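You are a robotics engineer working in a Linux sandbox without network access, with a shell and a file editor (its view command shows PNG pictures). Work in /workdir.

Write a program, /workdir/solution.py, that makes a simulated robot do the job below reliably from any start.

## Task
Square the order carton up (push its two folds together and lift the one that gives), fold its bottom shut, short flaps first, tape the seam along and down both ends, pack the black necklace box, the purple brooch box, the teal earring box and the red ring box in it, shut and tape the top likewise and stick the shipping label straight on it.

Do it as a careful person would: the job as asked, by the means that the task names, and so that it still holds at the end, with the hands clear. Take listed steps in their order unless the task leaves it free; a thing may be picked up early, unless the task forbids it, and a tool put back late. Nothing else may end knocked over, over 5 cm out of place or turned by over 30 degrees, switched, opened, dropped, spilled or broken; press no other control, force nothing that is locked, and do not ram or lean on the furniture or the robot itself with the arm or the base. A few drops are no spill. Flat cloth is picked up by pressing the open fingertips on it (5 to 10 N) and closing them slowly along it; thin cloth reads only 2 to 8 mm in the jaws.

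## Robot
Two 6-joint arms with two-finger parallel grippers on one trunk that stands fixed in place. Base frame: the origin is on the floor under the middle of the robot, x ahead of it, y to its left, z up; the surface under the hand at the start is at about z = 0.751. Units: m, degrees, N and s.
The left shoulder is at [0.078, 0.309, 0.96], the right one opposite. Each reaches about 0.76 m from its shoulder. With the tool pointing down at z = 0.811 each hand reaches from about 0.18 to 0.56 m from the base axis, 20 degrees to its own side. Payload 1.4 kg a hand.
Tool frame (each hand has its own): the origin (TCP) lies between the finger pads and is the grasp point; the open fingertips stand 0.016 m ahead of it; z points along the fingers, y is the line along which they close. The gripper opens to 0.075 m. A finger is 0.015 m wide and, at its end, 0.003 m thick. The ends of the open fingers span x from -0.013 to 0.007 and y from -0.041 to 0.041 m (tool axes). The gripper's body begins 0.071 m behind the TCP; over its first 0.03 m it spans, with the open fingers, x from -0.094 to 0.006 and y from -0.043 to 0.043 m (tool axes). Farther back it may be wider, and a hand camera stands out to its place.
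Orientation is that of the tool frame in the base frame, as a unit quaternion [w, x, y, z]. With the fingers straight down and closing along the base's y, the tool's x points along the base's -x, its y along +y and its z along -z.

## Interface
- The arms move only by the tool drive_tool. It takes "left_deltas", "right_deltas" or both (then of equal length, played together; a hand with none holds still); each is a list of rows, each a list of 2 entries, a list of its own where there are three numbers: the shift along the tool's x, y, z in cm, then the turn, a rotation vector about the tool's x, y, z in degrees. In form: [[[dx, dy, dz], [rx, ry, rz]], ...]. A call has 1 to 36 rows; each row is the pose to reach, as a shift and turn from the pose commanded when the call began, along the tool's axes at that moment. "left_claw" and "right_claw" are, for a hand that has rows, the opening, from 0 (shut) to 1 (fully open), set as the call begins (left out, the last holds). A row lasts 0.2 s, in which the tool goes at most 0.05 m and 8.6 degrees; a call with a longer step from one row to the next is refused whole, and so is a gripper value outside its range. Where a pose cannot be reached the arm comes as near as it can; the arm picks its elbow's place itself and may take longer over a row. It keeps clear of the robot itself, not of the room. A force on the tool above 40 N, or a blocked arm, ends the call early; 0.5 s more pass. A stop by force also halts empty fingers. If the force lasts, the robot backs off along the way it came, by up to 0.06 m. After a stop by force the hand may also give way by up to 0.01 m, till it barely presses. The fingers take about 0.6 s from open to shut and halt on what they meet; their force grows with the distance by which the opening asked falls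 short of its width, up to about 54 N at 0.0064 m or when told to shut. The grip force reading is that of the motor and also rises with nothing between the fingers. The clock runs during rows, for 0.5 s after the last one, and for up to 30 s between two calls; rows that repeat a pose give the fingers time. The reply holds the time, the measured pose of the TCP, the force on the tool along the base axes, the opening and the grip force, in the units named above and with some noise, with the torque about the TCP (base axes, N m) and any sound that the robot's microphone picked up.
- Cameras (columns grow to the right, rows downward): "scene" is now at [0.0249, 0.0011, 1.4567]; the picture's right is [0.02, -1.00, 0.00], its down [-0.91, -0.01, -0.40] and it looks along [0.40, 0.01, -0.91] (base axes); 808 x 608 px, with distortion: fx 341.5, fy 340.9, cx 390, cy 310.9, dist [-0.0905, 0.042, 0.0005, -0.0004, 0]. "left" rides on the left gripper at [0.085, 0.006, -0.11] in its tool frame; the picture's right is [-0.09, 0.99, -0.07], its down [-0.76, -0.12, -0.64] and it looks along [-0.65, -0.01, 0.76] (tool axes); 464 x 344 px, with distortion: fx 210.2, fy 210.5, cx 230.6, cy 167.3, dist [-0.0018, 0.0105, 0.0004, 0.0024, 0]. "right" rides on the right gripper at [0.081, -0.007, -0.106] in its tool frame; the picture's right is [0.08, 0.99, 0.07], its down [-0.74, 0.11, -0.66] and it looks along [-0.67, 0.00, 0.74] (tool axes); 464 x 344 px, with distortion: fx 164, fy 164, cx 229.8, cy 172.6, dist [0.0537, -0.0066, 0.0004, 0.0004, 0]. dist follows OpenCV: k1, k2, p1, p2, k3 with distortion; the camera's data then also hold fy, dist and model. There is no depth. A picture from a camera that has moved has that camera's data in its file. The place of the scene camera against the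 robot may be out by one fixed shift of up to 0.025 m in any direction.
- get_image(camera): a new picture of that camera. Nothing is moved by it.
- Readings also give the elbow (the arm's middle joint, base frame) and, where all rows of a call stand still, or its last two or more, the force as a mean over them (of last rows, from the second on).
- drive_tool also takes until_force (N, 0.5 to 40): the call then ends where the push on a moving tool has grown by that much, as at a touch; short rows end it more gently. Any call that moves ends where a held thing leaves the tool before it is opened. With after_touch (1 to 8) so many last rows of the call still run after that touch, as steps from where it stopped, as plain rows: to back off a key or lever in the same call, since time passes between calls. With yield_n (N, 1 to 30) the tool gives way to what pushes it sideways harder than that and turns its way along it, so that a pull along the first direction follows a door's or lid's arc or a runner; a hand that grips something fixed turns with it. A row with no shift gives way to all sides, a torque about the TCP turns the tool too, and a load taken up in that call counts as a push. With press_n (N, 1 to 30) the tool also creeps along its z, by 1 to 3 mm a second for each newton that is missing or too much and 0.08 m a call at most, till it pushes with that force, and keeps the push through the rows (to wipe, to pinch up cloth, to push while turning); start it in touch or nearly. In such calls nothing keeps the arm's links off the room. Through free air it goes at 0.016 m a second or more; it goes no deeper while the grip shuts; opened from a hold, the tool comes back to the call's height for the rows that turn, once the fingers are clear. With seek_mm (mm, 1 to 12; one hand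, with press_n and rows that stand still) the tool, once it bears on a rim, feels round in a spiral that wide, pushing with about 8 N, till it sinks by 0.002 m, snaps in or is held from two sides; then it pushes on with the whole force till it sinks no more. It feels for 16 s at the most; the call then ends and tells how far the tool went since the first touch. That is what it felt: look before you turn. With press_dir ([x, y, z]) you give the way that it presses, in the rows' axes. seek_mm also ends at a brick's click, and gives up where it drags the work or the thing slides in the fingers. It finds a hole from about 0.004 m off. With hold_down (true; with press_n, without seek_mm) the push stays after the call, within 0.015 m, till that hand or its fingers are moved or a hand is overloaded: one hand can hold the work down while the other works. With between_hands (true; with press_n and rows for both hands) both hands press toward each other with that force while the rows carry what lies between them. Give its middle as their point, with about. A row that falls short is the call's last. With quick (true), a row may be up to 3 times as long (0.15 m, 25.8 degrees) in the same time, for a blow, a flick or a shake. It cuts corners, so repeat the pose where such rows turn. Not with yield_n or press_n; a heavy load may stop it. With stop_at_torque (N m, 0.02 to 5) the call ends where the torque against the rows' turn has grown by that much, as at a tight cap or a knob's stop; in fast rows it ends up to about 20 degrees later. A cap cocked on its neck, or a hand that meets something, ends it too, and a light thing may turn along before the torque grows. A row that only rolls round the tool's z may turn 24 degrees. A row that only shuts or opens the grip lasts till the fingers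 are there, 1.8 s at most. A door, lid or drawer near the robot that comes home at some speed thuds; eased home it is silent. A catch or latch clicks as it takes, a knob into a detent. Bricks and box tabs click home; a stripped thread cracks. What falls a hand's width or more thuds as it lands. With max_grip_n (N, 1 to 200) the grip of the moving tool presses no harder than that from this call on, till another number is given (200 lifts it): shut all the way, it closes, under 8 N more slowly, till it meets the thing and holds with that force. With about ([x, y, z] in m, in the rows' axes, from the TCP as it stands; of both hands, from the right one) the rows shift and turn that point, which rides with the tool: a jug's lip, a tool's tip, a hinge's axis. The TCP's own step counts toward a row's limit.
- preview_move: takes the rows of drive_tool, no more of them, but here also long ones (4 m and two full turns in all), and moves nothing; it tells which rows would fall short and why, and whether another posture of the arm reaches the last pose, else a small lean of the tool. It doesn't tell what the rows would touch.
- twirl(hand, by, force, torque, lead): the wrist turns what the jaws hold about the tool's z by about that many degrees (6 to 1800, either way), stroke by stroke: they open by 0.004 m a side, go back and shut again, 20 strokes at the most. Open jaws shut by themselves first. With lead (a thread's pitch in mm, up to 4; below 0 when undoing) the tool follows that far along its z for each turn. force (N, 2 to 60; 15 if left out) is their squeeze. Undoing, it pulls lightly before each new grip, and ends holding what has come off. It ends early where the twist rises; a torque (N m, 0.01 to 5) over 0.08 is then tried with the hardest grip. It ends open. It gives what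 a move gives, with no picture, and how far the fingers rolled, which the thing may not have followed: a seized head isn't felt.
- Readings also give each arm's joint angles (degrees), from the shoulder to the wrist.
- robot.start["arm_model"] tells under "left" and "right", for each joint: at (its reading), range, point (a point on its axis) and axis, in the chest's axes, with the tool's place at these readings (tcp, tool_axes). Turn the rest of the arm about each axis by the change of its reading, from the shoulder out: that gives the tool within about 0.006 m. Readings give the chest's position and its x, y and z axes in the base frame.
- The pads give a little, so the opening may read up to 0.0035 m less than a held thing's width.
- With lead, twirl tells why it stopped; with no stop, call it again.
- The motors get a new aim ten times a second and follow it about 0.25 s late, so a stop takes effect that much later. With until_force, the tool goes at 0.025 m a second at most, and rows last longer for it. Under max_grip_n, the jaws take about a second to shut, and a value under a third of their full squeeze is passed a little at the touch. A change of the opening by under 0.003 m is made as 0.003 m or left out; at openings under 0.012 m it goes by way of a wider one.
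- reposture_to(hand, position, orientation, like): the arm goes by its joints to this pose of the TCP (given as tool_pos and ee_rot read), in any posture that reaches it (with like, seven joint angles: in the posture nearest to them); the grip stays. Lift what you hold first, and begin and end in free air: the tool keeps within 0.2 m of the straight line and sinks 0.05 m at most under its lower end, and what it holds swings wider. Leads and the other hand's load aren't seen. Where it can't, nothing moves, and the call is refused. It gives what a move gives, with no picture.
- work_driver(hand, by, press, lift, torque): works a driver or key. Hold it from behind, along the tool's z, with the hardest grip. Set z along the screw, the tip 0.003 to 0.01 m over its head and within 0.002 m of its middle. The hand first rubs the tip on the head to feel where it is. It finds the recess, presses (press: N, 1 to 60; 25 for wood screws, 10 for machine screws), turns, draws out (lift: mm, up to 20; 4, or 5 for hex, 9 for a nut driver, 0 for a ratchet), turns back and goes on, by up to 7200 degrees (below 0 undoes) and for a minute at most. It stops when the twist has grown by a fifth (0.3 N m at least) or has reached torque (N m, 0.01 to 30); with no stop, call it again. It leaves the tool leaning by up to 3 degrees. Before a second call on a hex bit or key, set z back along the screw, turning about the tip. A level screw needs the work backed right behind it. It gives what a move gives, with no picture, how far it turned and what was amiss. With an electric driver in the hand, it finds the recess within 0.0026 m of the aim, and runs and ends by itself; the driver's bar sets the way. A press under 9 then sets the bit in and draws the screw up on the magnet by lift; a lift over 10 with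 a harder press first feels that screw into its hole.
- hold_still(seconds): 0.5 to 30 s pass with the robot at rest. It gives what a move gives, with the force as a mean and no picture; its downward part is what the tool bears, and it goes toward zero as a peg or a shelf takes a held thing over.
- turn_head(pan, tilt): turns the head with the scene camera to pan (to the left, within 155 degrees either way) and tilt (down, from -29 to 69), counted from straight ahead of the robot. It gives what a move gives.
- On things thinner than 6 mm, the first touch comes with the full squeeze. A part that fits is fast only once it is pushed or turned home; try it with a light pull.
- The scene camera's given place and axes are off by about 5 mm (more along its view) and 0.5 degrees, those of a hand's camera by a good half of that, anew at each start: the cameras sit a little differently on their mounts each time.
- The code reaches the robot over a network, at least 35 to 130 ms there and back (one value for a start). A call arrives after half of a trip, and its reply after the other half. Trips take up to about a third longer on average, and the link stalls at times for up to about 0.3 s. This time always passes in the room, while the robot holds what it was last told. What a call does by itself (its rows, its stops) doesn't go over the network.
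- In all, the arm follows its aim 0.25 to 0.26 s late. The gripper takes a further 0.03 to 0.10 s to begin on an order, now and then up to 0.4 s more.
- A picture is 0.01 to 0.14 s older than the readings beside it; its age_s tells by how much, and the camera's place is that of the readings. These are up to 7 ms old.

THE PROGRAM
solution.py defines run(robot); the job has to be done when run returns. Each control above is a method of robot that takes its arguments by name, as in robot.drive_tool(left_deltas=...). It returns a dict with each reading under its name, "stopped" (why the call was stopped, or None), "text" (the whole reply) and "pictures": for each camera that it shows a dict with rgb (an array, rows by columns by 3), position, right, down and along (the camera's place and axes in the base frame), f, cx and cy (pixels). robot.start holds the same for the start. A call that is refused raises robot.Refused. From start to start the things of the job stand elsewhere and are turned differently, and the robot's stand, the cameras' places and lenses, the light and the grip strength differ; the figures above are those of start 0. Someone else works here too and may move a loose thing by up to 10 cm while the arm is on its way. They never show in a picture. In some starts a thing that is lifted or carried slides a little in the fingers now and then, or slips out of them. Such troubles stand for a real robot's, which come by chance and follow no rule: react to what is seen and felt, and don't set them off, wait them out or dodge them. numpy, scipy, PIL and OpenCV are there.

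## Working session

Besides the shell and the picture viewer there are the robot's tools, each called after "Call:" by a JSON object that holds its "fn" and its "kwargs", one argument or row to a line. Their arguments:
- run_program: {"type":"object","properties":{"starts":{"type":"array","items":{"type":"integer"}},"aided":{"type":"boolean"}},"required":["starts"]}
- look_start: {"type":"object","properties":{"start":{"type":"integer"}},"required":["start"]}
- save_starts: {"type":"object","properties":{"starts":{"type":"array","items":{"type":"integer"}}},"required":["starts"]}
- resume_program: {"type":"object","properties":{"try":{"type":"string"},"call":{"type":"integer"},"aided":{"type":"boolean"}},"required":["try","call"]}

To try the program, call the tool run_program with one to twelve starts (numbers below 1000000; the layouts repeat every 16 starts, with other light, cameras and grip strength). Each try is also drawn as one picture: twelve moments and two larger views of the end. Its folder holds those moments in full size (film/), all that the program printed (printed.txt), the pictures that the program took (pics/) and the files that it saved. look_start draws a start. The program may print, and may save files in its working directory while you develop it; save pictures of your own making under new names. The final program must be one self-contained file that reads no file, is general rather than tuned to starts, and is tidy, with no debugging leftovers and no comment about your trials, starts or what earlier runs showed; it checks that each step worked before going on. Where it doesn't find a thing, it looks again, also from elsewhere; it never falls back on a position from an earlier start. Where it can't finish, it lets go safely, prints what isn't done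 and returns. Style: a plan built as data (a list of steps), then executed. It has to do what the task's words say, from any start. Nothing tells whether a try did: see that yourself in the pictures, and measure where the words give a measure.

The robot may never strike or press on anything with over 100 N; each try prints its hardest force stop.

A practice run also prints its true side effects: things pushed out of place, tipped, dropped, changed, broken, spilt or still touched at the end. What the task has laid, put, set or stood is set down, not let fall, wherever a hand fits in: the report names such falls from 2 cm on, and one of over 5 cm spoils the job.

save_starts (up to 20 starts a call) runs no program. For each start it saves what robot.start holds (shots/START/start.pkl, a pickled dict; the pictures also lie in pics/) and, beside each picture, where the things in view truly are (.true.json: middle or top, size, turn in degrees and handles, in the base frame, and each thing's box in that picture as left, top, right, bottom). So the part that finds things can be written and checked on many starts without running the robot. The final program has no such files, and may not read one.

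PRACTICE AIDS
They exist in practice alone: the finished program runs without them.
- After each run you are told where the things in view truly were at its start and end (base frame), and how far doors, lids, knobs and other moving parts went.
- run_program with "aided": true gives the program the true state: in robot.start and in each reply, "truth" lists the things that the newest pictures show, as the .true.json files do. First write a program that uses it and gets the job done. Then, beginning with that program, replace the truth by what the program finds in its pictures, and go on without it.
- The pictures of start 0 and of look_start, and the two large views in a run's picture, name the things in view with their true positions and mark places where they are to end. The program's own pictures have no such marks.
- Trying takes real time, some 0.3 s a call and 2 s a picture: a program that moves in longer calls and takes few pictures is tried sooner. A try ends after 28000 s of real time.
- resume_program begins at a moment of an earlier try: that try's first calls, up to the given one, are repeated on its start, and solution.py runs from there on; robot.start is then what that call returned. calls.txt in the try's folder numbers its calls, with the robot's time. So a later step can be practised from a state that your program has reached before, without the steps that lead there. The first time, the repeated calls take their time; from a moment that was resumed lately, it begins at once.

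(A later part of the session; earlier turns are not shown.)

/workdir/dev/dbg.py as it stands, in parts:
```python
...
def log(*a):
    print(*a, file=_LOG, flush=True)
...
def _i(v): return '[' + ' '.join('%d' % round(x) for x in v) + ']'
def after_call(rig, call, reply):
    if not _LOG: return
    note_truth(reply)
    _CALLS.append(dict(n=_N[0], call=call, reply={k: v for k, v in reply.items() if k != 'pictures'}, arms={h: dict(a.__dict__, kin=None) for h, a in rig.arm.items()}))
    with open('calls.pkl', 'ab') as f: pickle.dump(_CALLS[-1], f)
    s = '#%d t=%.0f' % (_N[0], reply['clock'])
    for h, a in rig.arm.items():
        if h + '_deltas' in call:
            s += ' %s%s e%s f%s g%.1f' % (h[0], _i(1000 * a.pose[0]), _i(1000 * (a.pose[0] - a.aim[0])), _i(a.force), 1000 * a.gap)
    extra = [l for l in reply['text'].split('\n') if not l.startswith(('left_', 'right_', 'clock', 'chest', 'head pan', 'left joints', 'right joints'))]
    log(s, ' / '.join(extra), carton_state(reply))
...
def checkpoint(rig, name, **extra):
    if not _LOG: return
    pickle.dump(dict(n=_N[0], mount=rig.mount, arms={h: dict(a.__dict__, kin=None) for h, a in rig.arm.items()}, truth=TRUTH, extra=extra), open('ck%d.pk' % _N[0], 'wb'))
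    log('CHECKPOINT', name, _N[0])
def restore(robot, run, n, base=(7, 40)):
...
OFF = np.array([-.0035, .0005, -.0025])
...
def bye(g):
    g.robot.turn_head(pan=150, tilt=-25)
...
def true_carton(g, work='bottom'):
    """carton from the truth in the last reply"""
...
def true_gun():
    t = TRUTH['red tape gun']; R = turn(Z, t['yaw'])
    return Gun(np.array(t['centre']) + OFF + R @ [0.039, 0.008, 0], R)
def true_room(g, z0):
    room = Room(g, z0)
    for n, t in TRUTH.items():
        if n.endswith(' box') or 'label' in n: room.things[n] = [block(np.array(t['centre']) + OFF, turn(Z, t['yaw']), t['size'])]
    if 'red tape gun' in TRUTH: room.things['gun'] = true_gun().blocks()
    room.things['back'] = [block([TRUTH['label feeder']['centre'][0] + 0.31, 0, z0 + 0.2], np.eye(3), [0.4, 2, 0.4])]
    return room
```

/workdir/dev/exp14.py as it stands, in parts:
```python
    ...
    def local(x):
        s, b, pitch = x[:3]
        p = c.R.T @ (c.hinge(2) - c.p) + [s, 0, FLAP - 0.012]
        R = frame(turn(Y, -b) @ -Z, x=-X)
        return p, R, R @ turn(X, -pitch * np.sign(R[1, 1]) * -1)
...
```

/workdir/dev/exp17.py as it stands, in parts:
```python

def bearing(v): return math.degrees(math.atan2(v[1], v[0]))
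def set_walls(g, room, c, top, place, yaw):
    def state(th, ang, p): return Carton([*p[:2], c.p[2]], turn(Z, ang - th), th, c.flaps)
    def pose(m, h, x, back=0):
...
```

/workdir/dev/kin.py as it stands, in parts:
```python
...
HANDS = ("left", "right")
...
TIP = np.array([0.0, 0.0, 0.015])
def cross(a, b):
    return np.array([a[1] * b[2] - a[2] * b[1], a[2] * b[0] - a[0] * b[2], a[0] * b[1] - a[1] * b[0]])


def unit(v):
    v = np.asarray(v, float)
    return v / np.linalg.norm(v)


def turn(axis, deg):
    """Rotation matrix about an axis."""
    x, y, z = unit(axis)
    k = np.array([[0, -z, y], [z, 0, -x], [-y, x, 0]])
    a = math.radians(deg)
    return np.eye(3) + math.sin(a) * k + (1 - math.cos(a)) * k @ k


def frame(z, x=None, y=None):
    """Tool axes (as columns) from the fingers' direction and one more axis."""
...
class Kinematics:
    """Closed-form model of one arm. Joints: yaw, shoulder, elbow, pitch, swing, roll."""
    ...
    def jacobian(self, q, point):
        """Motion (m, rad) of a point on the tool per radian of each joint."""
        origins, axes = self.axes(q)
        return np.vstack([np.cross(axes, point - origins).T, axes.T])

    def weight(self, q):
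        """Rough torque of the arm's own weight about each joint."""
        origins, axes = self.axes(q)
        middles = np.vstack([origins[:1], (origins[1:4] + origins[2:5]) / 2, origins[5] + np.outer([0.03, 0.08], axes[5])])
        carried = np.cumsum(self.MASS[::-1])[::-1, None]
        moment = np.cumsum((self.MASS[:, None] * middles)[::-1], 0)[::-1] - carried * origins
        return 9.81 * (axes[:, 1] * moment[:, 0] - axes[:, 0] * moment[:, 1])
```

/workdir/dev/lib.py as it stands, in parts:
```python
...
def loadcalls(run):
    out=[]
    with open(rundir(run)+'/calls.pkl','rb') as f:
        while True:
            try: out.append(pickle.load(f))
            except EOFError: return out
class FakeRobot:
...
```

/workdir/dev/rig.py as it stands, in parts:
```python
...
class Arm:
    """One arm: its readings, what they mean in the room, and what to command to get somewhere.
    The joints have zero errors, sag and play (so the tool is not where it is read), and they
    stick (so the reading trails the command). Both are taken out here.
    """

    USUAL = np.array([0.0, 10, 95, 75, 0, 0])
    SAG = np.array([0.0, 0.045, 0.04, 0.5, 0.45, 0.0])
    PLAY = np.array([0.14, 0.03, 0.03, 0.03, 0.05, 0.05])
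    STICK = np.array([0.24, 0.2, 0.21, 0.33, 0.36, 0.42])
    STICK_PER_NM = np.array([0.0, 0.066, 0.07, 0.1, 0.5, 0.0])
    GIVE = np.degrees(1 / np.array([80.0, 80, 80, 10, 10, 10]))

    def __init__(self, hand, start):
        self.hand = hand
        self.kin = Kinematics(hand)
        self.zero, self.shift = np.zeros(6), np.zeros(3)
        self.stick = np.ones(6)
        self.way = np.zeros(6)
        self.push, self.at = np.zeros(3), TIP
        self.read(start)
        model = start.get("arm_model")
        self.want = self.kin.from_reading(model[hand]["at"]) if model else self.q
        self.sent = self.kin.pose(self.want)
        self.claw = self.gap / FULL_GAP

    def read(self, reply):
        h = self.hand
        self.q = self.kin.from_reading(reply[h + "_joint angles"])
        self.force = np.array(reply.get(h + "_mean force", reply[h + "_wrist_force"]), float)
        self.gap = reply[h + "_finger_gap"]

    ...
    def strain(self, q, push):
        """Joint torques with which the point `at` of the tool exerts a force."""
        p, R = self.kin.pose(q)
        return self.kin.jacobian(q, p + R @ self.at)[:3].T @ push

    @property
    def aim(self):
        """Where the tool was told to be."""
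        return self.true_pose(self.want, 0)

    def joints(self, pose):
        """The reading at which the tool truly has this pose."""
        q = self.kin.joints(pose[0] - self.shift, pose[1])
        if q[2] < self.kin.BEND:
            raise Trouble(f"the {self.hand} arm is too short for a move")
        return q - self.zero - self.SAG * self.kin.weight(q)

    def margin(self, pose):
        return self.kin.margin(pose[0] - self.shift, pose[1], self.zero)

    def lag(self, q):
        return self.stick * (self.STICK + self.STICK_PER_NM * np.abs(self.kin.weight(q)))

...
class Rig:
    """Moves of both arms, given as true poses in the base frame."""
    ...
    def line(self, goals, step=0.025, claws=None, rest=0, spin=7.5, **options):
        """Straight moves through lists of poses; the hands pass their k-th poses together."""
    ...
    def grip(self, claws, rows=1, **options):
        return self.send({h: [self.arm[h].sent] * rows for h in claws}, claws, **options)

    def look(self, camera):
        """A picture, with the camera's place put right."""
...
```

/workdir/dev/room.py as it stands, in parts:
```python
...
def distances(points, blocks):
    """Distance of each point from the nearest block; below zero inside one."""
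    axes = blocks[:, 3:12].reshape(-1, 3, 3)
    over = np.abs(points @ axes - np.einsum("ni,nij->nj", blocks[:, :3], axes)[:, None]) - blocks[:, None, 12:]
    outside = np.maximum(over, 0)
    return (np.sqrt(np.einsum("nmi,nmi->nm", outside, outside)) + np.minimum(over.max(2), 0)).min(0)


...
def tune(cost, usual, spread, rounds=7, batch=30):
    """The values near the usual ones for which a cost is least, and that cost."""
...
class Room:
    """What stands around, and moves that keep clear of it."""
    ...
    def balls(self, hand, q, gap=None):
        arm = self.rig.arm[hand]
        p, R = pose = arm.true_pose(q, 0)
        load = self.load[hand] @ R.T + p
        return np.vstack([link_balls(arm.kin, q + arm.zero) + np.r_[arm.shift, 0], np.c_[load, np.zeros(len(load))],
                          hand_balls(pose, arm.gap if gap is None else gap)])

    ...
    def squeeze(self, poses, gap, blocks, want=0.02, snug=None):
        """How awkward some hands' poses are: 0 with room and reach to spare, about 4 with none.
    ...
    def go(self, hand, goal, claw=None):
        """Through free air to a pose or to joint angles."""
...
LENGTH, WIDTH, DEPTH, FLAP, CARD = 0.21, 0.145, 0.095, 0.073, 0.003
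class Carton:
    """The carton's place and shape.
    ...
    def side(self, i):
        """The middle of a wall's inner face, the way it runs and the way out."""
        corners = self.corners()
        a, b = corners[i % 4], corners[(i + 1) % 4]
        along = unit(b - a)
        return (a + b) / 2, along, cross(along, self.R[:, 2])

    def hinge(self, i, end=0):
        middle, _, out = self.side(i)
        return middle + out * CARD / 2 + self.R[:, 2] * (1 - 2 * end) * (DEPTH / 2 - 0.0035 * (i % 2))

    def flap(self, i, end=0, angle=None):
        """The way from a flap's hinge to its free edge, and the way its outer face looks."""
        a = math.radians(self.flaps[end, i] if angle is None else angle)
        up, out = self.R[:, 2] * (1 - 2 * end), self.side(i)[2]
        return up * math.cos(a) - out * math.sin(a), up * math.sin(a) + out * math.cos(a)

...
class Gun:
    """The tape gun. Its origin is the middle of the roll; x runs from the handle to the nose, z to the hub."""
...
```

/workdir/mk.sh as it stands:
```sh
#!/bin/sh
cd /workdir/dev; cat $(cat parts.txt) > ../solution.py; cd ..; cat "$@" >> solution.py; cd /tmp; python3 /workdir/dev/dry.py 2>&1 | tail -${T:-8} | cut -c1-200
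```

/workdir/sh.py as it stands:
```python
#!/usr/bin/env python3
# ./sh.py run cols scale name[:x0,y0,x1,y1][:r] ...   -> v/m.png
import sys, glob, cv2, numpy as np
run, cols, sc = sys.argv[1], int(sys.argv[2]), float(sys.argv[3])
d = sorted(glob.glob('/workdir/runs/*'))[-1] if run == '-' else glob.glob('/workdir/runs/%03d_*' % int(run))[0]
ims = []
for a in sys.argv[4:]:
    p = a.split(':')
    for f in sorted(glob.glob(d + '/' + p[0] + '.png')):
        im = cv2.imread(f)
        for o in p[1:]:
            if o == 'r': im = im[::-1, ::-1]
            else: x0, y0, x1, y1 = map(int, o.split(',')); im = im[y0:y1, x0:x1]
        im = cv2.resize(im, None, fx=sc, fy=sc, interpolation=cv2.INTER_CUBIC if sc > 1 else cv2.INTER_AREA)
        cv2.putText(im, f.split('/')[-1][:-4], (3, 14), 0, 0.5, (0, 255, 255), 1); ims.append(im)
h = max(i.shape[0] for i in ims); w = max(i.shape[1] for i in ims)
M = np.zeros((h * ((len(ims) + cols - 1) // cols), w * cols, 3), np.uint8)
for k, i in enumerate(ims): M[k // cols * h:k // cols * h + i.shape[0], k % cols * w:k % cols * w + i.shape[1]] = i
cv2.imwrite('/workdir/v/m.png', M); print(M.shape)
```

```bash
cd /workdir && python3 - <<'E'
s=open('dev/rig.py').read()
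s=s.replace('''        self.push, self.at = np.zeros(3), TIP
''','''        self.push, self.at = np.zeros(3), TIP
        self.weight, self.weight_at = 0.0, TIP
''')
s=s.replace('''        """Joint torques with which the point `at` of the tool exerts a force."""
        p, R = self.kin.pose(q)
        return self.kin.jacobian(q, p + R @ self.at)[:3].T @ push
''','''        """Joint torques that bear the load and make the point `at` of the tool exert a force."""
        return self.levers(q, self.at) @ push + self.levers(q, self.weight_at)[:, 2] * self.weight

    def levers(self, q, point):
        p, R = self.kin.pose(q + self.zero)
        return self.kin.jacobian(q + self.zero, p + R @ point)[:3].T

    @property
    def felt(self):
        """The force that the point `at` exerts, judged by how far the joints give."""
        lag = self.lag(self.q)
        torque = (self.kin.joints(*self.sent) - self.q - 0.7 * self.way * lag) / self.GIVE - self.strain(self.q, np.zeros(3))
        trust = self.GIVE / lag
        return np.linalg.lstsq(self.levers(self.q, self.at) * trust[:, None], torque * trust, rcond=None)[0]
''')
s=s.replace('''np.abs(self.kin.weight(q)))''','''np.abs(self.kin.weight(q) - self.strain(q, self.push)))''')
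s=s.replace('STICK_PER_NM = np.array([0.0, 0.066, 0.07, 0.1, 0.5, 0.0])','STICK_PER_NM = np.array([0.03, 0.066, 0.07, 0.15, 0.25, 0.2])')
open('dev/rig.py','w').write(s)
s=open('dev/dbg.py').read()
s=s.replace("_i(a.force)","_i(a.felt)")
s+='''def bearing(v): return math.degrees(math.atan2(v[1], v[0]))
def sweep(g, ps, **k): return g.line({h: [p[h] for p in ps] for h in ps[0]}, **{'step': 0.02, **k})
'''
open('dev/dbg.py','w').write(s)
E
cat > dev/exp18.py <<'E'

def turn_carton(g, room, c, place, yaw):
    K = np.array([[bearing(c.R[:, 0]), *c.p[:2]], [yaw, *place]])
    def state(s):
        k = K[0] + s * (K[1] - K[0]); return Carton([*k[1:], c.p[2]], turn(Z, k[0]), c.skew, c.flaps)
    def at(x, s, up=0):
        m = state(s); u = m.R[:, 0]
        return {h: (m.hinge(i) + (FLAP - 0.012 + up) * Z + u * x[2 + k], turn(cross(u, Z), x[k]) @ frame(-Z, x=-u)) for k, (h, i) in enumerate((('left', 2), ('right', 0)))}
    blocks = room.blocks(['carton'])
    x, k = tune(lambda x: sum(room.squeeze(at(x, s, 0.04), 0.04, blocks) for s in (0, 1)), [35, 5, -0.02, 0.02], [15, 15, 0.015, 0.015], 4, 15); log('turn', x, k)
    for h in HANDS: room.go(h, at(x, 0, 0.045)[h], 0.5)
    sweep(g, [at(x, 0)]); g.grip({h: 0 for h in HANDS})
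    sweep(g, [at(x, s, 0.012) for s in np.linspace(0, 1, 7)] + [at(x, 1)]); g.grip({h: 0.3 for h in HANDS}); sweep(g, [at(x, 1, 0.04)])
def long_flaps(g, room, c):
    u = c.R[:, 0]
    def at(x, a, r=0.05, out=0):
        P = {}
        for k, (h, i) in enumerate((('left', 2), ('right', 0))):
            run, face = c.flap(i, 0, a); n = c.side(i)[2]
            R = turn(cross(Z, n), x[2 + k]) @ turn(cross(u, Z), x[k]) @ frame(-Z, x=-u)
            P[h] = c.hinge(i) + r * run + (0.004 + out) * face - R @ TIP, R
        return P
    blocks = room.blocks(['carton'])
    x, k = tune(lambda x: sum(room.squeeze(p, 0.0, blocks) for p in (at(x, 0, 0.09, 0.015), at(x, 90))), [20, 20, 28, 28], [15, 15, 8, 8], 4, 15); log('long', x, k)
    sweep(g, [at(x, 0, 0.095, 0.015), at(x, 0, 0.05, 0.015), at(x, 0)], claws={h: 0 for h in HANDS})
    for a in (45, 90): sweep(g, [at(x, b) for b in np.linspace(a - 40, a, 5)], push={h: -c.flap(i, 0, a)[1] * (3 + a / 20) for h, i in (('left', 2), ('right', 0))})
    g.look('scene')
    sweep(g, [at(x, b) for b in np.linspace(85, 30, 6)], push={h: 0 * Z for h in HANDS})
    g.line({h: (g.arm[h].aim[0] - 0.04 * g.arm[h].aim[1][:, 2], g.arm[h].aim[1]) for h in HANDS})
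def take_gun(g, room, G):
    A = g.arm['right']; local = np.array([-0.078, -0.025, -0.008]), turn(Y, -25) @ frame(-Z, x=X)
    for a in range(0, 35):
        pose = G.at(local[0]), turn(Z, a) @ G.R @ local[1]; above = pose[0] + 0.07 * Z, pose[1]
        if min(A.margin(pose), A.margin(above)) > 3: break
    log('askew', a)
    room.go('right', above, 0.8); g.line({'right': pose}, step=0.015); g.grip({'right': 0}, rows=4); g.look('right')
    A.at = local[1].T @ (G.ROLLER - local[0]); A.weight_at = local[1].T @ ([-0.005, -0.012, 0] - local[0]); A.weight = 4
    g.line({'right': (pose[0] + 0.12 * Z, pose[1])}, step=0.015)
    g.look('right')
def run(robot):
    g, ex = restore(robot, 23, 88); z0 = ex['z0']
    g.line({h: (g.arm[h].aim[0] + 0.05 * Z + [-0.03, 0.04 * g.arm[h].kin.side, 0], g.arm[h].aim[1]) for h in HANDS}); g.look('scene')
    room = true_room(g, z0); c = true_carton(g); room.things['carton'] = c.blocks()
    turn_carton(g, room, c, [0.47, -0.2], -35); g.look('scene'); c = true_carton(g); room.things['carton'] = c.blocks()
    long_flaps(g, room, c); g.look('scene'); c = true_carton(g); room.things['carton'] = c.blocks()
    take_gun(g, room, true_gun()); g.look('scene')
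    checkpoint(g, 'gun', z0=z0)
    bye(g)
E
./mk.sh dev/exp18.py
```

```text
    return self.play({h: path[1:] for h, path in paths.items()}, claws)
           ~~~~~~~~~^^^^^^^^^^^^^^^^^^^^^^^^^^^^^^^^^^^^^^^^^^^^^^^^^^^
  File "/workdir/solution.py", line 298, in play
    poses = {h: self.arm[h].commands(list(path) + [path[-1]] * (n - len(path)), (push or {}).get(h)) for h, path in paths.items()}
                ~~~~~~~~~~~~~~~~~~~~^^^^^^^^^^^^^^^^^^^^^^^^^^^^^^^^^^^^^^^^^^^^^^^^^^^^^^^^^^^^^^^^
  File "/workdir/solution.py", line 242, in commands
    raise Trouble(f"a joint of the {self.hand} arm would pass its end")
<run_path>.Trouble: a joint of the right arm would pass its end
```

```bash
cd /workdir && T=30 ./mk.sh dev/exp18.py | grep -v '~~' | head -14
```

```text
turn [66.934 12.244 -0.012  0.02 ] 15.699520000402687
Traceback (most recent call last):
  File "/workdir/dev/dry.py", line 32, in <module>
    r = Dry(int(sys.argv[1]) if len(sys.argv) > 1 else 3); run(r); print('dry ok: %d calls, %.0f s' % (r.n, r.t))
  File "/workdir/solution.py", line 1043, in run
    turn_carton(g, room, c, [0.47, -0.2], -35); g.look('scene'); c = true_carton(g); room.things['carton'] = c.blocks()
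  File "/workdir/solution.py", line 1010, in turn_carton
    for h in HANDS: room.go(h, at(x, 0, 0.045)[h], 0.5)
  File "/workdir/solution.py", line 801, in go
    if not self.rig.swing({hand: self.route(hand, goal, gap)}, {} if claw is None else {hand: claw}, step):
  File "/workdir/solution.py", line 336, in swing
    return self.play({h: path[1:] for h, path in paths.items()}, claws)
  File "/workdir/solution.py", line 298, in play
    poses = {h: self.arm[h].commands(list(path) + [path[-1]] * (n - len(path)), (push or {}).get(h)) for h, path in paths.items()}
```

```bash
cd /workdir && python3 - <<'E'
s=open('dev/exp18.py').read()
a=s.index('def long_flaps'); h=s[:a]
h=h.replace("(('left', 2), ('right', 0))","(('left', 2),)").replace("in HANDS","in HANDS[:1]").replace("0.012) for s in np.linspace(0, 1, 7)] + [at(x, 1)]","0.025) for s in np.linspace(0, 1, 7)] + [at(x, 1)]")
s=h+s[a:]
s=s.replace("    turn_carton(g, room","    room.go('right', np.array([-35., 0, 100, 60, 0, 0])); turn_carton(g, room")
open('dev/exp18.py','w').write(s)
E
T=30 ./mk.sh dev/exp18.py | grep -v '~~' | head -14
```

```text
turn [60.727 17.76  -0.012  0.019] 0.0
long [ 60.562 -25.262   4.222  26.537] 2.3853810124723673
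askew 6
dry ok: 25 calls, 32 s
```

```bash
cd /workdir && python3 - <<'E'
s=open('dev/exp18.py').read()
s=s.replace("R = turn(cross(Z, n), x[2 + k]) @ turn(cross(u, Z), x[k]) @ frame(-Z, x=-u)","R = turn(cross(Z, n), x[2 + k]) @ turn(Z, x[4 + k]) @ turn(cross(u, Z), x[k]) @ frame(-Z, x=-u)")
s=s.replace("[20, 20, 28, 28], [15, 15, 8, 8], 4, 15","[40, 20, 20, 28, -20, 0], [15, 15, 8, 8, 15, 15], 5, 20").replace("[0.47, -0.2]","[0.46, -0.18]")
s=s.replace("    sweep(g, [at(x, 0, 0.095, 0.015), at","    for h in HANDS: room.go(h, at(x, 0, 0.095, 0.015)[h], 0)\n    sweep(g, [at")
open('dev/exp18.py','w').write(s)
E
T=30 ./mk.sh dev/exp18.py | grep -v '~~' | head -14
```

```text
turn [60.727 17.76  -0.012  0.019] 0.0
long [74.914 18.689 21.55  28.87  -5.96  39.384] 0.0
askew 6
dry ok: 27 calls, 39 s
```

Call:
{"fn": "resume_program", "kwargs": {
  "try": "023_start3",
  "call": 88,
  "aided": true
}}

```text
start 3: the program ran to its end; ended at 149 s after 27 calls; force stops 0; side effects: order gun is still touched; picture: runs/024_start3/film.png
truly, at the start (base frame, m): order carton middle [0.466, -0.13, 0.746], turned -87.0 degrees; black necklace box middle [0.392, 0.201, 0.759], turned -120.0 degrees; order carton inside top [0.424, -0.132, 0.82], turned -87.0 degrees; purple brooch box middle [0.351, 0.082, 0.761], turned -90.0 degrees; teal earring box middle [0.457, 0.096, 0.76], turned -101.0 degrees; red ring box middle [0.498, 0.204, 0.765], turned -83.0 degrees; shipping label middle [0.595, 0.101, 0.82], turned -95.0 degrees; order carton left bottom flap middle [0.384, -0.101, 0.752], turned to 0.0 degrees (shut 90.0, open 0.0); order carton front bottom flap middle [0.382, -0.133, 0.746], turned to 0.0 degrees (shut 90.0, open 0.0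); order carton left wall middle [0.465, -0.097, 0.752], turned to 2.0 degrees (shut 90.0, open 0.0); order carton back bottom flap middle [0.389, -0.278, 0.755], turned to 0.0 degrees (shut 90.0, open 0.0); order carton back wall middle [0.473, -0.274, 0.755], turned to 178.0 degrees (shut 90.0, open 0.0); order carton left top flap middle [0.545, -0.093, 0.752], turned to 0.0 degrees (shut 90.0, open 0.0); order carton front top flap middle [0.55, -0.126, 0.746], turned to 0.0 degrees (shut 90.0, open 0.0); order carton back top flap middle [0.557, -0.271, 0.755], turned to 0.0 degrees (shut 90.0, open 0.0); label feeder middle [0.621, 0.098, 0.782], turned -95.0 degrees
truly, at the end (base frame, m): order carton inside top [0.68, -0.273, 0.856], turned 95.0 degrees; red tape gun middle [0.552, -0.453, 0.891], turned 33.0 degrees; order carton front top flap middle [0.561, -0.358, 0.853], turned to 1.1 degrees (shut 90.0, open 0.0); order carton back top flap middle [0.547, -0.211, 0.853], turned to 0.4 degrees (shut 90.0, open 0.0); order carton back wall middle [0.631, -0.203, 0.853], turned to 92.7 degrees (shut 90.0, open 0.0); order carton right top flap middle [0.557, -0.279, 0.747], turned to 1.3 degrees (shut 90.0, open 0.0); bracelet sleeve middle [0.652, -0.697, 0.751], turned -90.0 degrees; order carton left bottom flap middle [0.693, -0.276, 0.924], turned to 72.7 degrees (shut 90.0, open 0.0); order carton back bottom flap middle [0.715, -0.195, 0.853], turned to 0.2 degrees (shut 90.0, open 0.0); order carton right wall middle [0.638, -0.272, 0.746], turned to 87.3 degrees (shut 90.0, open 0.0); order carton right bottom flap middle [0.691, -0.267, 0.782], turned to 74.5 degrees (shut 90.0, open 0.0); sold stamp middle [0.627, -0.807, 0.78], turned -90.0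 degrees; leaflet middle [0.878, -0.311, 0.939], turned -88.0 degrees; ink pad middle [0.757, -0.801, 0.752], turned -177.0 degrees; impulse sealer jaw middle [0.921, -0.64, 0.894], turned to -0.0 degrees (shut 0.0, open 24.0); impulse sealer middle [0.879, -0.626, 0.795], turned -90.0 degrees
truly, parts that move: order carton left bottom flap turns from 90 (shut) to 0 (open) degrees: 0 at the start, -3.2 to 142.5 on the way, 72.7 at the end; order carton front bottom flap turns from 90 (shut) to 0 (open) degrees: 0 at the start, -1.5 to 10.3 on the way, 0.2 at the end; order carton left wall turns from 90 (shut) to 0 (open) degrees: 2 at the start, 2 to 135 on the way, 87.3 at the end; order carton back bottom flap turns from 90 (shut) to 0 (open) degrees: 0 at the start, -2.3 to 10.2 on the way, 0.2 at the end; order carton back wall turns from 90 (shut) to 0 (open) degrees: 178 at the start, 45 to 178 on the way, 92.7 at the end; order carton left top flap turns from 90 (shut) to 0 (open) degrees: 0 at the start, -0.6 to 1.3 on the way, 1.3 at the end; order carton front top flap turns from 90 (shut) to 0 (open) degrees: 0 at the start, -1.7 to 1.4 on the way, 1.1 at the end; order carton back top flap turns from 90 (shut) to 0 (open) degrees: 0 at the start, -0.2 to 11.7 on the way, 0.4 at the end
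```

```bash
cd /workdir && ./lg 34; ./sh.py - 3 0.8 '[01]*s:100,50,700,500' '1*r'
```

```text
/workdir/runs/024_start3/
#89 t=113 l[326 -62 1008] e[0 0 0] f[0 0 0] g22.0 r[324 -282 1007] e[1 0 -1] f[-1 0 2] g22.0  C[0.302,-0.165,0.865] y-93 t90 fbf=-1.4 kbf=-1.5 ktf=1.1 lbf=74 ltf=-1 lw=87 rbf=77 rtf=1
PIC 090s label[0.592,0.126,0.82] y-123 t0
#91 t=114 r[316 -486 1000] e[-1 0 0] f[0 0 0] g22.0  
turn [60.727 17.76  -0.012  0.019] 0.0
#92 t=117 l[447 -167 1015] e[0 1 -1] f[0 1 0] g37.0  
#93 t=118 l[446 -167 969] e[-1 0 -3] f[0 1 1] g37.0  
#94 t=119 l[446 -167 969] e[0 0 -2] f[0 1 0] g2.0  C[0.298,-0.165,0.865] y-93 t90 kbf=0
#95 t=122 l[495 -113 969] e[-1 1 -2] f[1 -1 -1] g2.0  C[0.416,-0.237,0.866] y-35 t90
#96 t=124 l[494 -113 968] e[-1 2 -3] f[1 -1 -1] g22.0  C[0.416,-0.236,0.865] y-35 t90
#97 t=124 l[495 -113 1008] e[0 1 -3] f[-1 1 1] g22.0  
PIC 098s 
long [ 43.092  19.679  25.08   31.305 -26.035   3.443] 0.0
#99 t=126 l[511 -90 1011] e[-1 0 -2] f[-1 1 1] g0.0  
#100 t=128 r[392 -254 1017] e[-1 0 0] f[0 0 0] g0.0  ftf=1
#101 t=129 l[503 -103 965] e[0 0 -4] f[0 0 0] g0.0 r[399 -242 971] e[-3 0 -2] f[1 0 0] g0.0  
#102 t=131 l[505 -111 949] e[23 22 -8] f[-4 -8 -5] g0.0 r[408 -230 947] e[-15 -18 -14] f[6 7 -5] g0.0  C[0.421,-0.233,0.865] y-37 t90 fbf=10 ftf=-1.7 kbf=10 ktf=3.5 lw=90
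#103 t=132 l[500 -106 891] e[28 41 -31] f[-4 -6 -5] g0.0 r[396 -225 891] e[-37 -27 -35] f[3 5 -6] g0.0  C[0.415,-0.231,0.865] y-39 t90 fbf=6 ftf=1 kbf=2.9 ktf=0 lw=89
PIC 104s kbf=3.0
#105 t=134 l[506 -109 956] e[18 15 -8] f[-3 -1 2] g0.0 r[397 -231 948] e[-19 -9 -19] f[1 2 3] g0.0  C[0.416,-0.231,0.919] y-39 t86 fbf=1.5 kbf=1.3
#106 t=135 l[483 -88 982] e[2 2 -3] f[-1 1 1] g0.0 r[391 -233 995] e[-3 -3 -4] f[0 0 1] g0.0  C[0.39,-0.215,0.915] y-33 t89 fbf=1.1 kbf=1.2 lw=88 rbf=76
PIC 107s C[0.39,-0.215,0.904] y-33 t89
askew 6
#108 t=140 r[522 -491 833] e[0 0 -1] f[-1 0 0] g60.0  C[0.645,-0.35,0.853] y95 t87 fbf=0 ftf=1.1 gun[0.552,-0.458,0.774] y28 t0 ltf=1.3 lw=87 rtf=1.3
#109 t=142 r[522 -492 765] e[0 -1 2] f[0 0 0] g60.0  gun[0.552,-0.458,0.774] y29 t1
#110 t=143 r[522 -494 766] e[0 -3 2] f[0 0 0] g22.0  gun[0.553,-0.453,0.774] y33 t0
PIC 111r 
#112 t=145 r[522 -494 882] e[0 -3 -1] f[0 0 0] g22.0  gun[0.552,-0.453,0.891] y33 t0
PIC 113r 
PIC 114s 
CHECKPOINT gun 114
(1080, 1440, 3)
```

View /workdir/v/m.png

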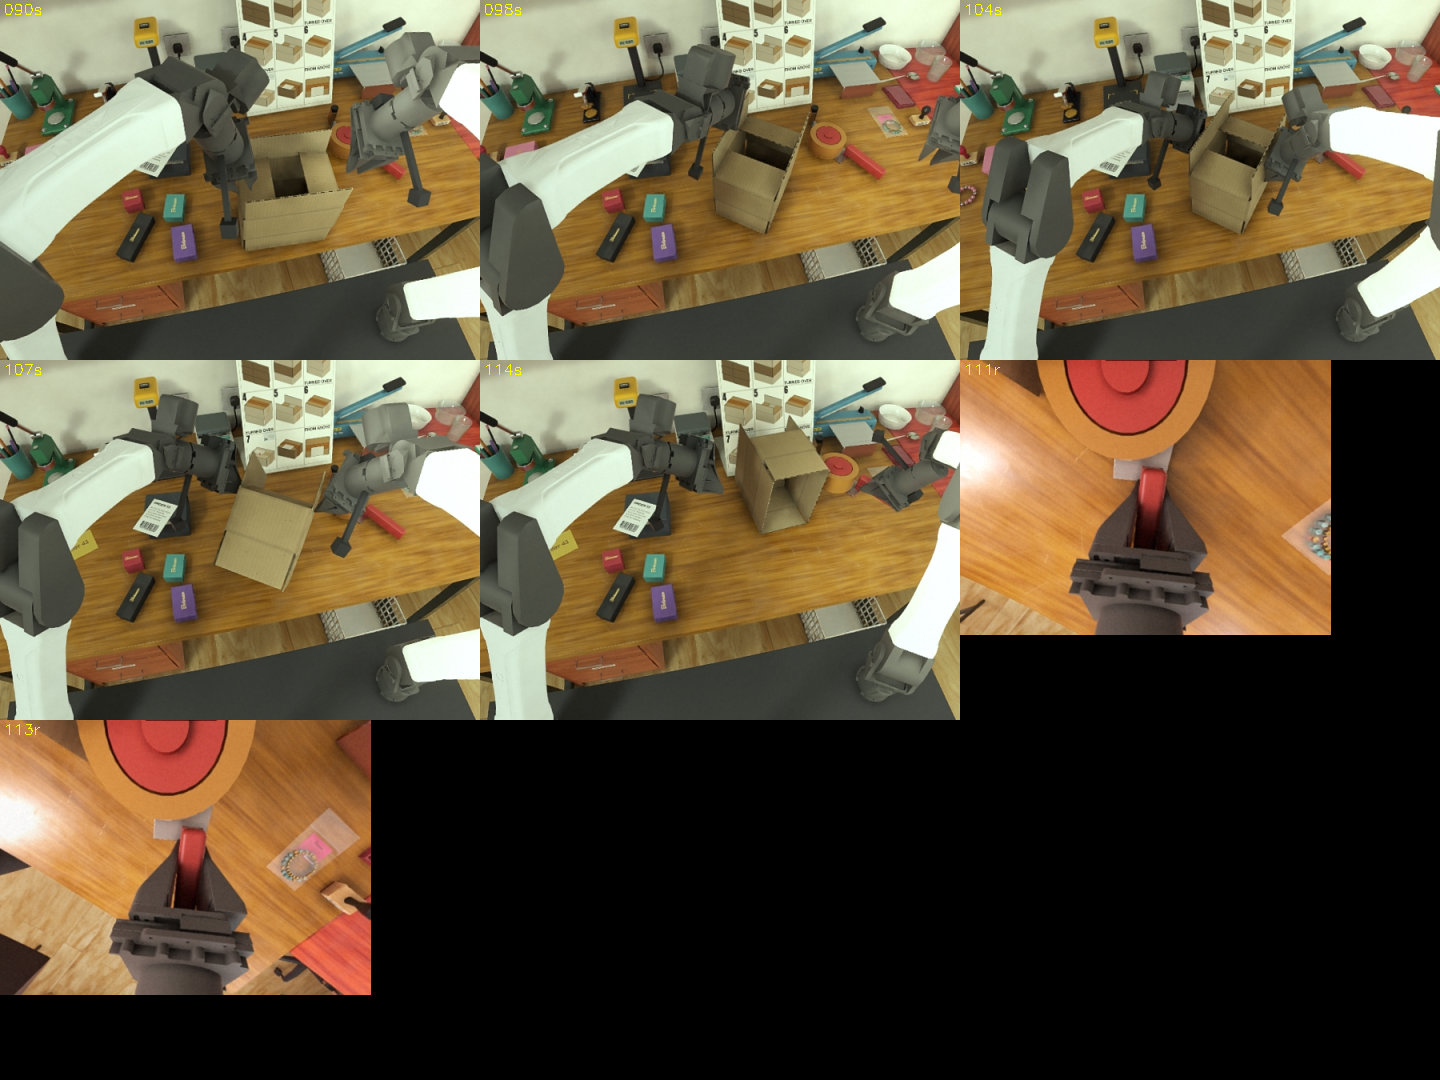

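```bash
cd /workdir
python3 - <<'E'
s=open('dev/exp18.py').read()
a=s.index('def run')
s=s[:a]+'''def short_more(g, c):
    def at(a, r=0.048, out=0):
        P = {}
        for h, i in (('left', 3), ('right', 1)):
            d = c.side(1)[1]; run, face = c.flap(i, 0, a); n = c.side(i)[2]
            R = turn(cross(Z, n), np.interp(a, [90, 140, 170], [14, 3, -8])) @ turn(cross(d, Z), np.interp(a, [0, 140], [20, 12])) @ frame(-Z, x=-d)
            P[h] = c.hinge(i) + r * run + (0.004 + out) * face - 0.012 * d - R @ TIP, R
        return P
    sweep(g, [at(130)], claws={h: 0 for h in HANDS})
    for a, f in ((150, 4), (162, 5), (170, 6), (170, 9)): sweep(g, [at(a)], step=0.005, rest=1, push={h: -c.flap(i, 0, a)[1] * f for h, i in (('left', 3), ('right', 1))})
    sweep(g, [at(150)], push={h: 0 * Z for h in HANDS}); sweep(g, [at(a) for a in (130, 110, 90, 70)])
def run(robot):
    g, ex = restore(robot, 23, 86); z0 = ex['z0']
    short_more(g, true_carton(g))
    g.line({h: (g.arm[h].aim[0] + 0.07 * Z + [-0.03, 0.04 * g.arm[h].kin.side, 0], g.arm[h].aim[1]) for h in HANDS}); g.look('scene')
    room = true_room(g, z0); c = true_carton(g); room.things['carton'] = c.blocks()
    if c.flaps[0, 1] < 80 and not hasattr(type(robot), 'DRY'): return bye(g)
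    room.go('right', np.array([-35., 0, 100, 60, 0, 0])); turn_carton(g, room, c, [0.46, -0.18], -35); g.look('scene'); c = true_carton(g); room.things['carton'] = c.blocks()
    long_flaps(g, room, c); g.look('scene'); c = true_carton(g); room.things['carton'] = c.blocks()
    take_gun(g, room, true_gun()); g.look('scene')
    checkpoint(g, 'gun', z0=z0)
    bye(g)
'''
s=s.replace("; g.look('right')","").replace("    g.look('right')\n","")
open('dev/exp19.py','w').write(s)
E
T=30 ./mk.sh dev/exp19.py | grep -v '~~' | head -14
```

```text
turn [60.727 17.76  -0.012  0.019] 0.0
long [75.874 18.712 21.656 28.42  -4.238 38.576] 0.0
askew 6
dry ok: 32 calls, 44 s
```

Call:
{"fn": "resume_program", "kwargs": {
  "try": "023_start3",
  "call": 86,
  "aided": true
}}

```text
start 3: the program ran to its end; ended at 154 s after 32 calls; force stops 0; side effects: order gun is still touched; picture: runs/025_start3/film.png
truly, at the start (base frame, m): order carton middle [0.466, -0.13, 0.746], turned -87.0 degrees; black necklace box middle [0.392, 0.201, 0.759], turned -120.0 degrees; order carton inside top [0.424, -0.132, 0.82], turned -87.0 degrees; purple brooch box middle [0.351, 0.082, 0.761], turned -90.0 degrees; teal earring box middle [0.457, 0.096, 0.76], turned -101.0 degrees; red ring box middle [0.498, 0.204, 0.765], turned -83.0 degrees; shipping label middle [0.595, 0.101, 0.82], turned -95.0 degrees; order carton left bottom flap middle [0.384, -0.101, 0.752], turned to 0.0 degrees (shut 90.0, open 0.0); order carton front bottom flap middle [0.382, -0.133, 0.746], turned to 0.0 degrees (shut 90.0, open 0.0); order carton left wall middle [0.465, -0.097, 0.752], turned to 2.0 degrees (shut 90.0, open 0.0); order carton back bottom flap middle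 [0.389, -0.278, 0.755], turned to 0.0 degrees (shut 90.0, open 0.0); order carton back wall middle [0.473, -0.274, 0.755], turned to 178.0 degrees (shut 90.0, open 0.0); order carton left top flap middle [0.545, -0.093, 0.752], turned to 0.0 degrees (shut 90.0, open 0.0); order carton front top flap middle [0.55, -0.126, 0.746], turned to 0.0 degrees (shut 90.0, open 0.0); order carton back top flap middle [0.557, -0.271, 0.755], turned to 0.0 degrees (shut 90.0, open 0.0); label feeder middle [0.621, 0.098, 0.782], turned -95.0 degrees
truly, at the end (base frame, m): order carton middle [0.409, -0.243, 0.865], turned -32.0 degrees; order carton back bottom flap middle [0.492, -0.121, 0.95], turned to 1.3 degrees (shut 90.0, open 0.0); red tape gun middle [0.548, -0.455, 0.891], turned 33.0 degrees; order carton back wall middle [0.493, -0.12, 0.865], turned to 92.7 degrees (shut 90.0, open 0.0); order carton left bottom flap middle [0.39, -0.146, 0.904], turned to 98.6 degrees (shut 90.0, open 0.0); order carton right bottom flap middle [0.512, -0.217, 0.904], turned to 98.2 degrees (shut 90.0, open 0.0); order carton right wall middle [0.542, -0.237, 0.865], turned to 87.3 degrees (shut 90.0, open 0.0); order carton back top flap middle [0.492, -0.121, 0.781], turned to 0.4 degrees (shut 90.0, open 0.0); order carton right top flap middle [0.541, -0.237, 0.785], turned to 1.0 degrees (shut 90.0, open 0.0); order carton front top flap middle [0.41, -0.242, 0.781], turned to 0.8 degrees (shut 90.0, open 0.0); bracelet sleeve middle [0.652, -0.697, 0.751], turned -90.0 degrees; sold stamp middle [0.627, -0.807, 0.78], turned -90.0 degrees; leaflet middle [0.878, -0.311, 0.939], turned -88.0 degrees; ink pad middle [0.757, -0.801, 0.752], turned -177.0 degrees; impulse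 sealer jaw middle [0.921, -0.64, 0.894], turned to -0.0 degrees (shut 0.0, open 24.0); impulse sealer middle [0.879, -0.626, 0.795], turned -90.0 degrees
truly, parts that move: order carton left bottom flap turns from 90 (shut) to 0 (open) degrees: 0 at the start, -3.2 to 172 on the way, 98.6 at the end; order carton front bottom flap turns from 90 (shut) to 0 (open) degrees: 0 at the start, -1.5 to 90.6 on the way, 46.6 at the end; order carton left wall turns from 90 (shut) to 0 (open) degrees: 2 at the start, 2 to 135 on the way, 87.3 at the end; order carton back bottom flap turns from 90 (shut) to 0 (open) degrees: 0 at the start, -2.3 to 11.7 on the way, 1.3 at the end; order carton back wall turns from 90 (shut) to 0 (open) degrees: 178 at the start, 45 to 178 on the way, 92.7 at the end; order carton left top flap turns from 90 (shut) to 0 (open) degrees: 0 at the start, -0.6 to 0 on the way, -0.6 at the end; order carton front top flap turns from 90 (shut) to 0 (open) degrees: 0 at the start, -1.1 to 1.4 on the way, 0.8 at the end; order carton back top flap turns from 90 (shut) to 0 (open) degrees: 0 at the start, 0 to 11.7 on the way, 0.4 at the end
```

```bash
cd /workdir && ./lg 40
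```

```text
/workdir/runs/025_start3/
#87 t=110 l[359 -109 893] e[0 -6 -1] f[0 1 2] g0.0 r[357 -235 894] e[0 5 1] f[0 -1 1] g0.0  C[0.304,-0.167,0.865] y-92 t90 fbf=-1.5 kbf=-1.5 ktf=1.4 lbf=128 ltf=-1 lw=87 rbf=124 rtf=1
#88 t=112 l[362 -85 880] e[1 8 -2] f[0 2 -2] g0.0 r[357 -255 882] e[1 -5 0] f[0 -3 -2] g0.0  C[0.303,-0.167,0.865] y-92 t90 ktf=1 lbf=161 rbf=151
#89 t=113 l[362 -75 876] e[0 10 -1] f[0 3 -2] g0.0 r[355 -266 876] e[-1 -8 -1] f[0 -3 -2] g0.0  C[0.302,-0.162,0.865] y-93 t90 ftf=1 lbf=172 lw=85 rbf=171
#90 t=114 l[360 -75 876] e[-2 5 1] f[1 5 0] g0.0 r[354 -267 876] e[-1 -3 1] f[0 -5 -2] g0.0  C[0.301,-0.162,0.865] y-92 t90 fbf=-1.3 rbf=172
#91 t=116 l[361 -75 876] e[-1 4 1] f[1 8 -1] g0.0 r[354 -266 876] e[-1 -3 1] f[0 -9 -3] g0.0  fbf=-1.1
#92 t=116 l[359 -97 879] e[-2 -4 -3] f[0 0 0] g0.0 r[358 -248 883] e[2 3 1] f[0 -1 0] g0.0  C[0.302,-0.161,0.865] y-93 t90 fbf=-1 lbf=147 rbf=147
#93 t=118 l[358 -105 941] e[-1 0 0] f[0 0 1] g0.0 r[357 -239 939] e[0 -1 -2] f[-1 0 2] g0.0  C[0.302,-0.162,0.865] y-94 t90 lbf=112 lw=87 rbf=112
#94 t=119 l[329 -66 1010] e[1 -1 0] f[0 0 1] g0.0 r[326 -278 1009] e[-1 0 -2] f[-1 0 2] g0.0  
PIC 095s label[0.592,0.126,0.82] y-123 t0
#96 t=121 r[316 -485 998] e[-1 1 -2] f[0 0 1] g0.0  
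turn [60.727 17.76  -0.012  0.019] 0.0
#97 t=124 l[447 -168 1015] e[1 -1 -1] f[0 1 0] g38.0  
#98 t=125 l[445 -166 972] e[-1 1 0] f[0 0 0] g38.0  
#99 t=126 l[446 -167 972] e[0 0 1] f[0 0 0] g2.0  C[0.299,-0.161,0.865] y-94 t90 kbf=1 lbf=109 rbf=109
#100 t=130 l[494 -113 970] e[-1 1 -1] f[1 -1 -1] g2.0  C[0.414,-0.237,0.866] y-35 t90 lbf=105 rbf=105
#101 t=131 l[494 -114 970] e[-2 1 -1] f[1 -1 -1] g22.0  C[0.414,-0.237,0.865] y-35 t90
#102 t=132 l[495 -113 1007] e[0 1 -4] f[-1 1 1] g22.0  
PIC 103s 
long [ 43.092  19.679  25.08   31.305 -26.035   3.443] 0.0
#104 t=134 l[511 -91 1013] e[1 1 0] f[0 0 0] g0.0  
#105 t=135 r[392 -254 1015] e[0 1 -2] f[-1 -1 2] g0.0  
#106 t=137 l[502 -103 966] e[0 1 -2] f[0 0 0] g0.0 r[399 -243 970] e[-1 0 -2] f[0 0 0] g0.0  
#107 t=138 l[501 -113 948] e[20 20 -9] f[-3 -8 -5] g0.0 r[409 -227 951] e[-12 -14 -9] f[6 7 -6] g0.0  C[0.416,-0.234,0.865] y-35 t90 fbf=24 ftf=-1.1 kbf=12 ktf=2.8
#108 t=140 l[493 -106 881] e[23 42 -41] f[-3 -6 -4] g0.0 r[423 -210 928] e[-8 -11 1] f[5 5 -14] g0.0  C[0.414,-0.237,0.865] y-35 t90 fbf=91 ftf=1.1 kbf=1.3 ktf=1 lbf=103 rbf=103
PIC 109s ftf=1
#110 t=142 l[489 -121 958] e[2 4 -6] f[-1 0 1] g0.0 r[412 -223 961] e[-3 -1 -7] f[-2 -1 3] g0.0  C[0.406,-0.245,0.864] y-37 t82 fbf=54 ktf=0 lbf=99 rbf=98
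#111 t=143 l[480 -93 984] e[0 -1 -1] f[-1 1 1] g0.0 r[393 -232 999] e[1 -1 0] f[0 0 1] g0.0  C[0.409,-0.243,0.865] y-32 t90 fbf=47
PIC 112s 
askew 6
#113 t=146 r[522 -489 833] e[0 2 0] f[-1 0 1] g60.5  gun[0.552,-0.458,0.774] y28 t0
#114 t=147 r[521 -491 766] e[-1 0 2] f[0 0 0] g60.2  gun[0.552,-0.458,0.775] y29 t1
#115 t=149 r[523 -493 767] e[1 -3 3] f[0 0 0] g21.7  gun[0.55,-0.455,0.775] y33 t1
#116 t=151 r[522 -494 881] e[0 -3 -2] f[-1 0 0] g21.7  gun[0.548,-0.455,0.891] y33 t1
PIC 117s 
CHECKPOINT gun 117
```

```bash
cd /workdir
cat > /tmp/a.py <<'E'
import sys; sys.path.insert(0,'dev')
from lib import *
for run,ns in ((23,range(79,87)),(25,(88,89,107,108,110))):
  for c in loadcalls(run):
    if c['n'] in ns:
        T={t['name'][13:]:t for t in c['reply']['truth']}; o=[]
        for h in HANDS:
            a=Arm.__new__(Arm); a.weight=0; a.weight_at=TIP; a.__dict__.update(c['arms'][h]); a.kin=Kinematics(h)
            n=(h if c['n']<100 else {'left':'back','right':'front'}[h])+' bottom flap'
            if n in T:
                t=T[n]; p=a.pose[0]+a.pose[1]@TIP-np.array(t['pivot'])-OFF
                o.append('%s %.0f M=%.2f F=%s'%(n[:5],t['now'],np.cross(p,a.felt)@unit(t['axis']),a.felt.round(1)))
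        print(c['n'],*o)
E
python3 /tmp/a.py
```

```text
79 left  25 M=0.19 F=[ 0.4 -3.3 -2.7] right 26 M=0.20 F=[ 0.9  3.5 -2.7]
80 left  58 M=0.16 F=[-0.1 -3.1 -1.8] right 60 M=0.14 F=[ 0.4  3.1 -1.5]
81 left  80 M=0.22 F=[ 0.1 -2.9 -3.9] right 82 M=0.31 F=[ 1.5  3.8 -6.1]
83 left  40 M=-0.00 F=[ 0.1 -0.1  0.5] right 41 M=-0.03 F=[-0.6 -0.3  1.8]
84 left  111 M=0.24 F=[ 0.3 -1.5 -4.7] right 120 M=0.20 F=[ 0.8  0.7 -4.4]
85 left  57 M=0.00 F=[ 0.2 -0.1  0.1] right 61 M=-0.07 F=[-0.8 -0.5  1.8]
86 left  142 M=0.13 F=[ 0.1  1.3 -2. ] right 147 M=0.15 F=[ 0.3 -1.3 -2.5]
88 left  161 M=0.14 F=[-0.   2.3 -2.2] right 151 M=0.16 F=[-0.4 -2.6 -2.2]
89 left  172 M=0.17 F=[ 0.2  3.4 -1.5] right 171 M=0.15 F=[-0.4 -3.1 -1.5]
107 back  12 M=0.28 F=[-3.1 -8.3 -5.1] front 24 M=0.31 F=[ 5.6  6.9 -5.9]
108 back  1 M=-0.26 F=[-3.3 -5.7 -4. ] front 91 M=0.52 F=[  5.3   4.7 -13.6]
110 back  1 M=0.01 F=[-0.7  0.4  1.3] front 54 M=-0.16 F=[-1.7 -0.6  2.9]
```

```bash
cd /workdir && cat > /tmp/a.py <<'E'
import sys; sys.path.insert(0,'dev')
from lib import *
g=Rig(FakeRobot(3)); room=Room(g,0.745); K=Kinematics('right'); B=room.blocks()
def gunR(t,tilt):
    c=cross(Z,t); a=turn(c,-(tilt-45))@unit(-t-Z); return np.c_[a,cross(c,a),c]
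for cx,cy in ((0.42,-0.2),(0.48,-0.2),(0.45,-0.12)):
  for p in (10,25,40):
    Rg=turn(Y,-p)@frame(-Z,x=X); off=np.array([-0.078,-0.025,-0.008])-Gun.ROLLER; row=[]
    for tb in (70,85,100,115,130,145):
        t=turn(Z,tb)@X; out=[]; cl=[]
        for s,z,tilt in ((-0.14,-0.045,85),(0,0.012,80),(0.12,0.0,30),(0.12,-0.07,25),(0.12,-0.07,50)):
            R=gunR(t,tilt); P=np.array([cx,cy,0.915])+s*t+z*Z+R@off
            out.append(K.margin(P,R@Rg)); b=room.balls('right',K.joints(P,R@Rg),0.022); cl.append((distances(b[:,:3],B)-b[:,3]).min())
        row.append('%d: %3d@%d %3d'%(tb,min(out),np.argmin(out),1000*min(cl)))
    print(cx,cy,p,' | '.join(row))
E
python3 /tmp/a.py
```

```text
0.42 -0.2 10 70:   5@3  79 | 85:  12@3 113 | 100:  20@3  68 | 115:  27@3  50 | 130:  17@3  26 | 145:   0@3  17
0.42 -0.2 25 70: -109@3   7 | 85: -13@2  40 | 100:  11@3  75 | 115:  16@3  36 | 130:  22@3  22 | 145:  12@3  12
0.42 -0.2 40 70: -171@2 -77 | 85: -92@2   0 | 100: -28@2  45 | 115:  13@3  41 | 130:  15@3  37 | 145:  18@3  -2
0.48 -0.2 10 70:  -9@2  32 | 85:  18@3 100 | 100:  27@3  93 | 115:  27@3  59 | 130:  16@3  53 | 145:   1@3  39
0.48 -0.2 25 70: -125@3  22 | 85: -15@2  38 | 100:  16@3 118 | 115:  23@3  84 | 130:  29@0  58 | 145:  11@3  41
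0.48 -0.2 40 70: -212@3 -64 | 85: -113@2   7 | 100: -15@2  45 | 115:  16@3  78 | 130:  18@0  51 | 145:  -6@0  42
0.45 -0.12 10 70: -60@2  -9 | 85:   5@2  66 | 100:  20@3  82 | 115:  29@3  56 | 130:  24@3  47 | 145:  14@3  22
0.45 -0.12 25 70: -213@3 -69 | 85: -94@2  -3 | 100:  -4@2  74 | 115:  17@3  59 | 130:  25@3  35 | 145:  27@0  27
0.45 -0.12 40 70: -275@3 -63 | 85: -187@3 -84 | 100: -91@3 -13 | 115:   0@2  55 | 130:  17@3  39 | 145:  15@0  28
```

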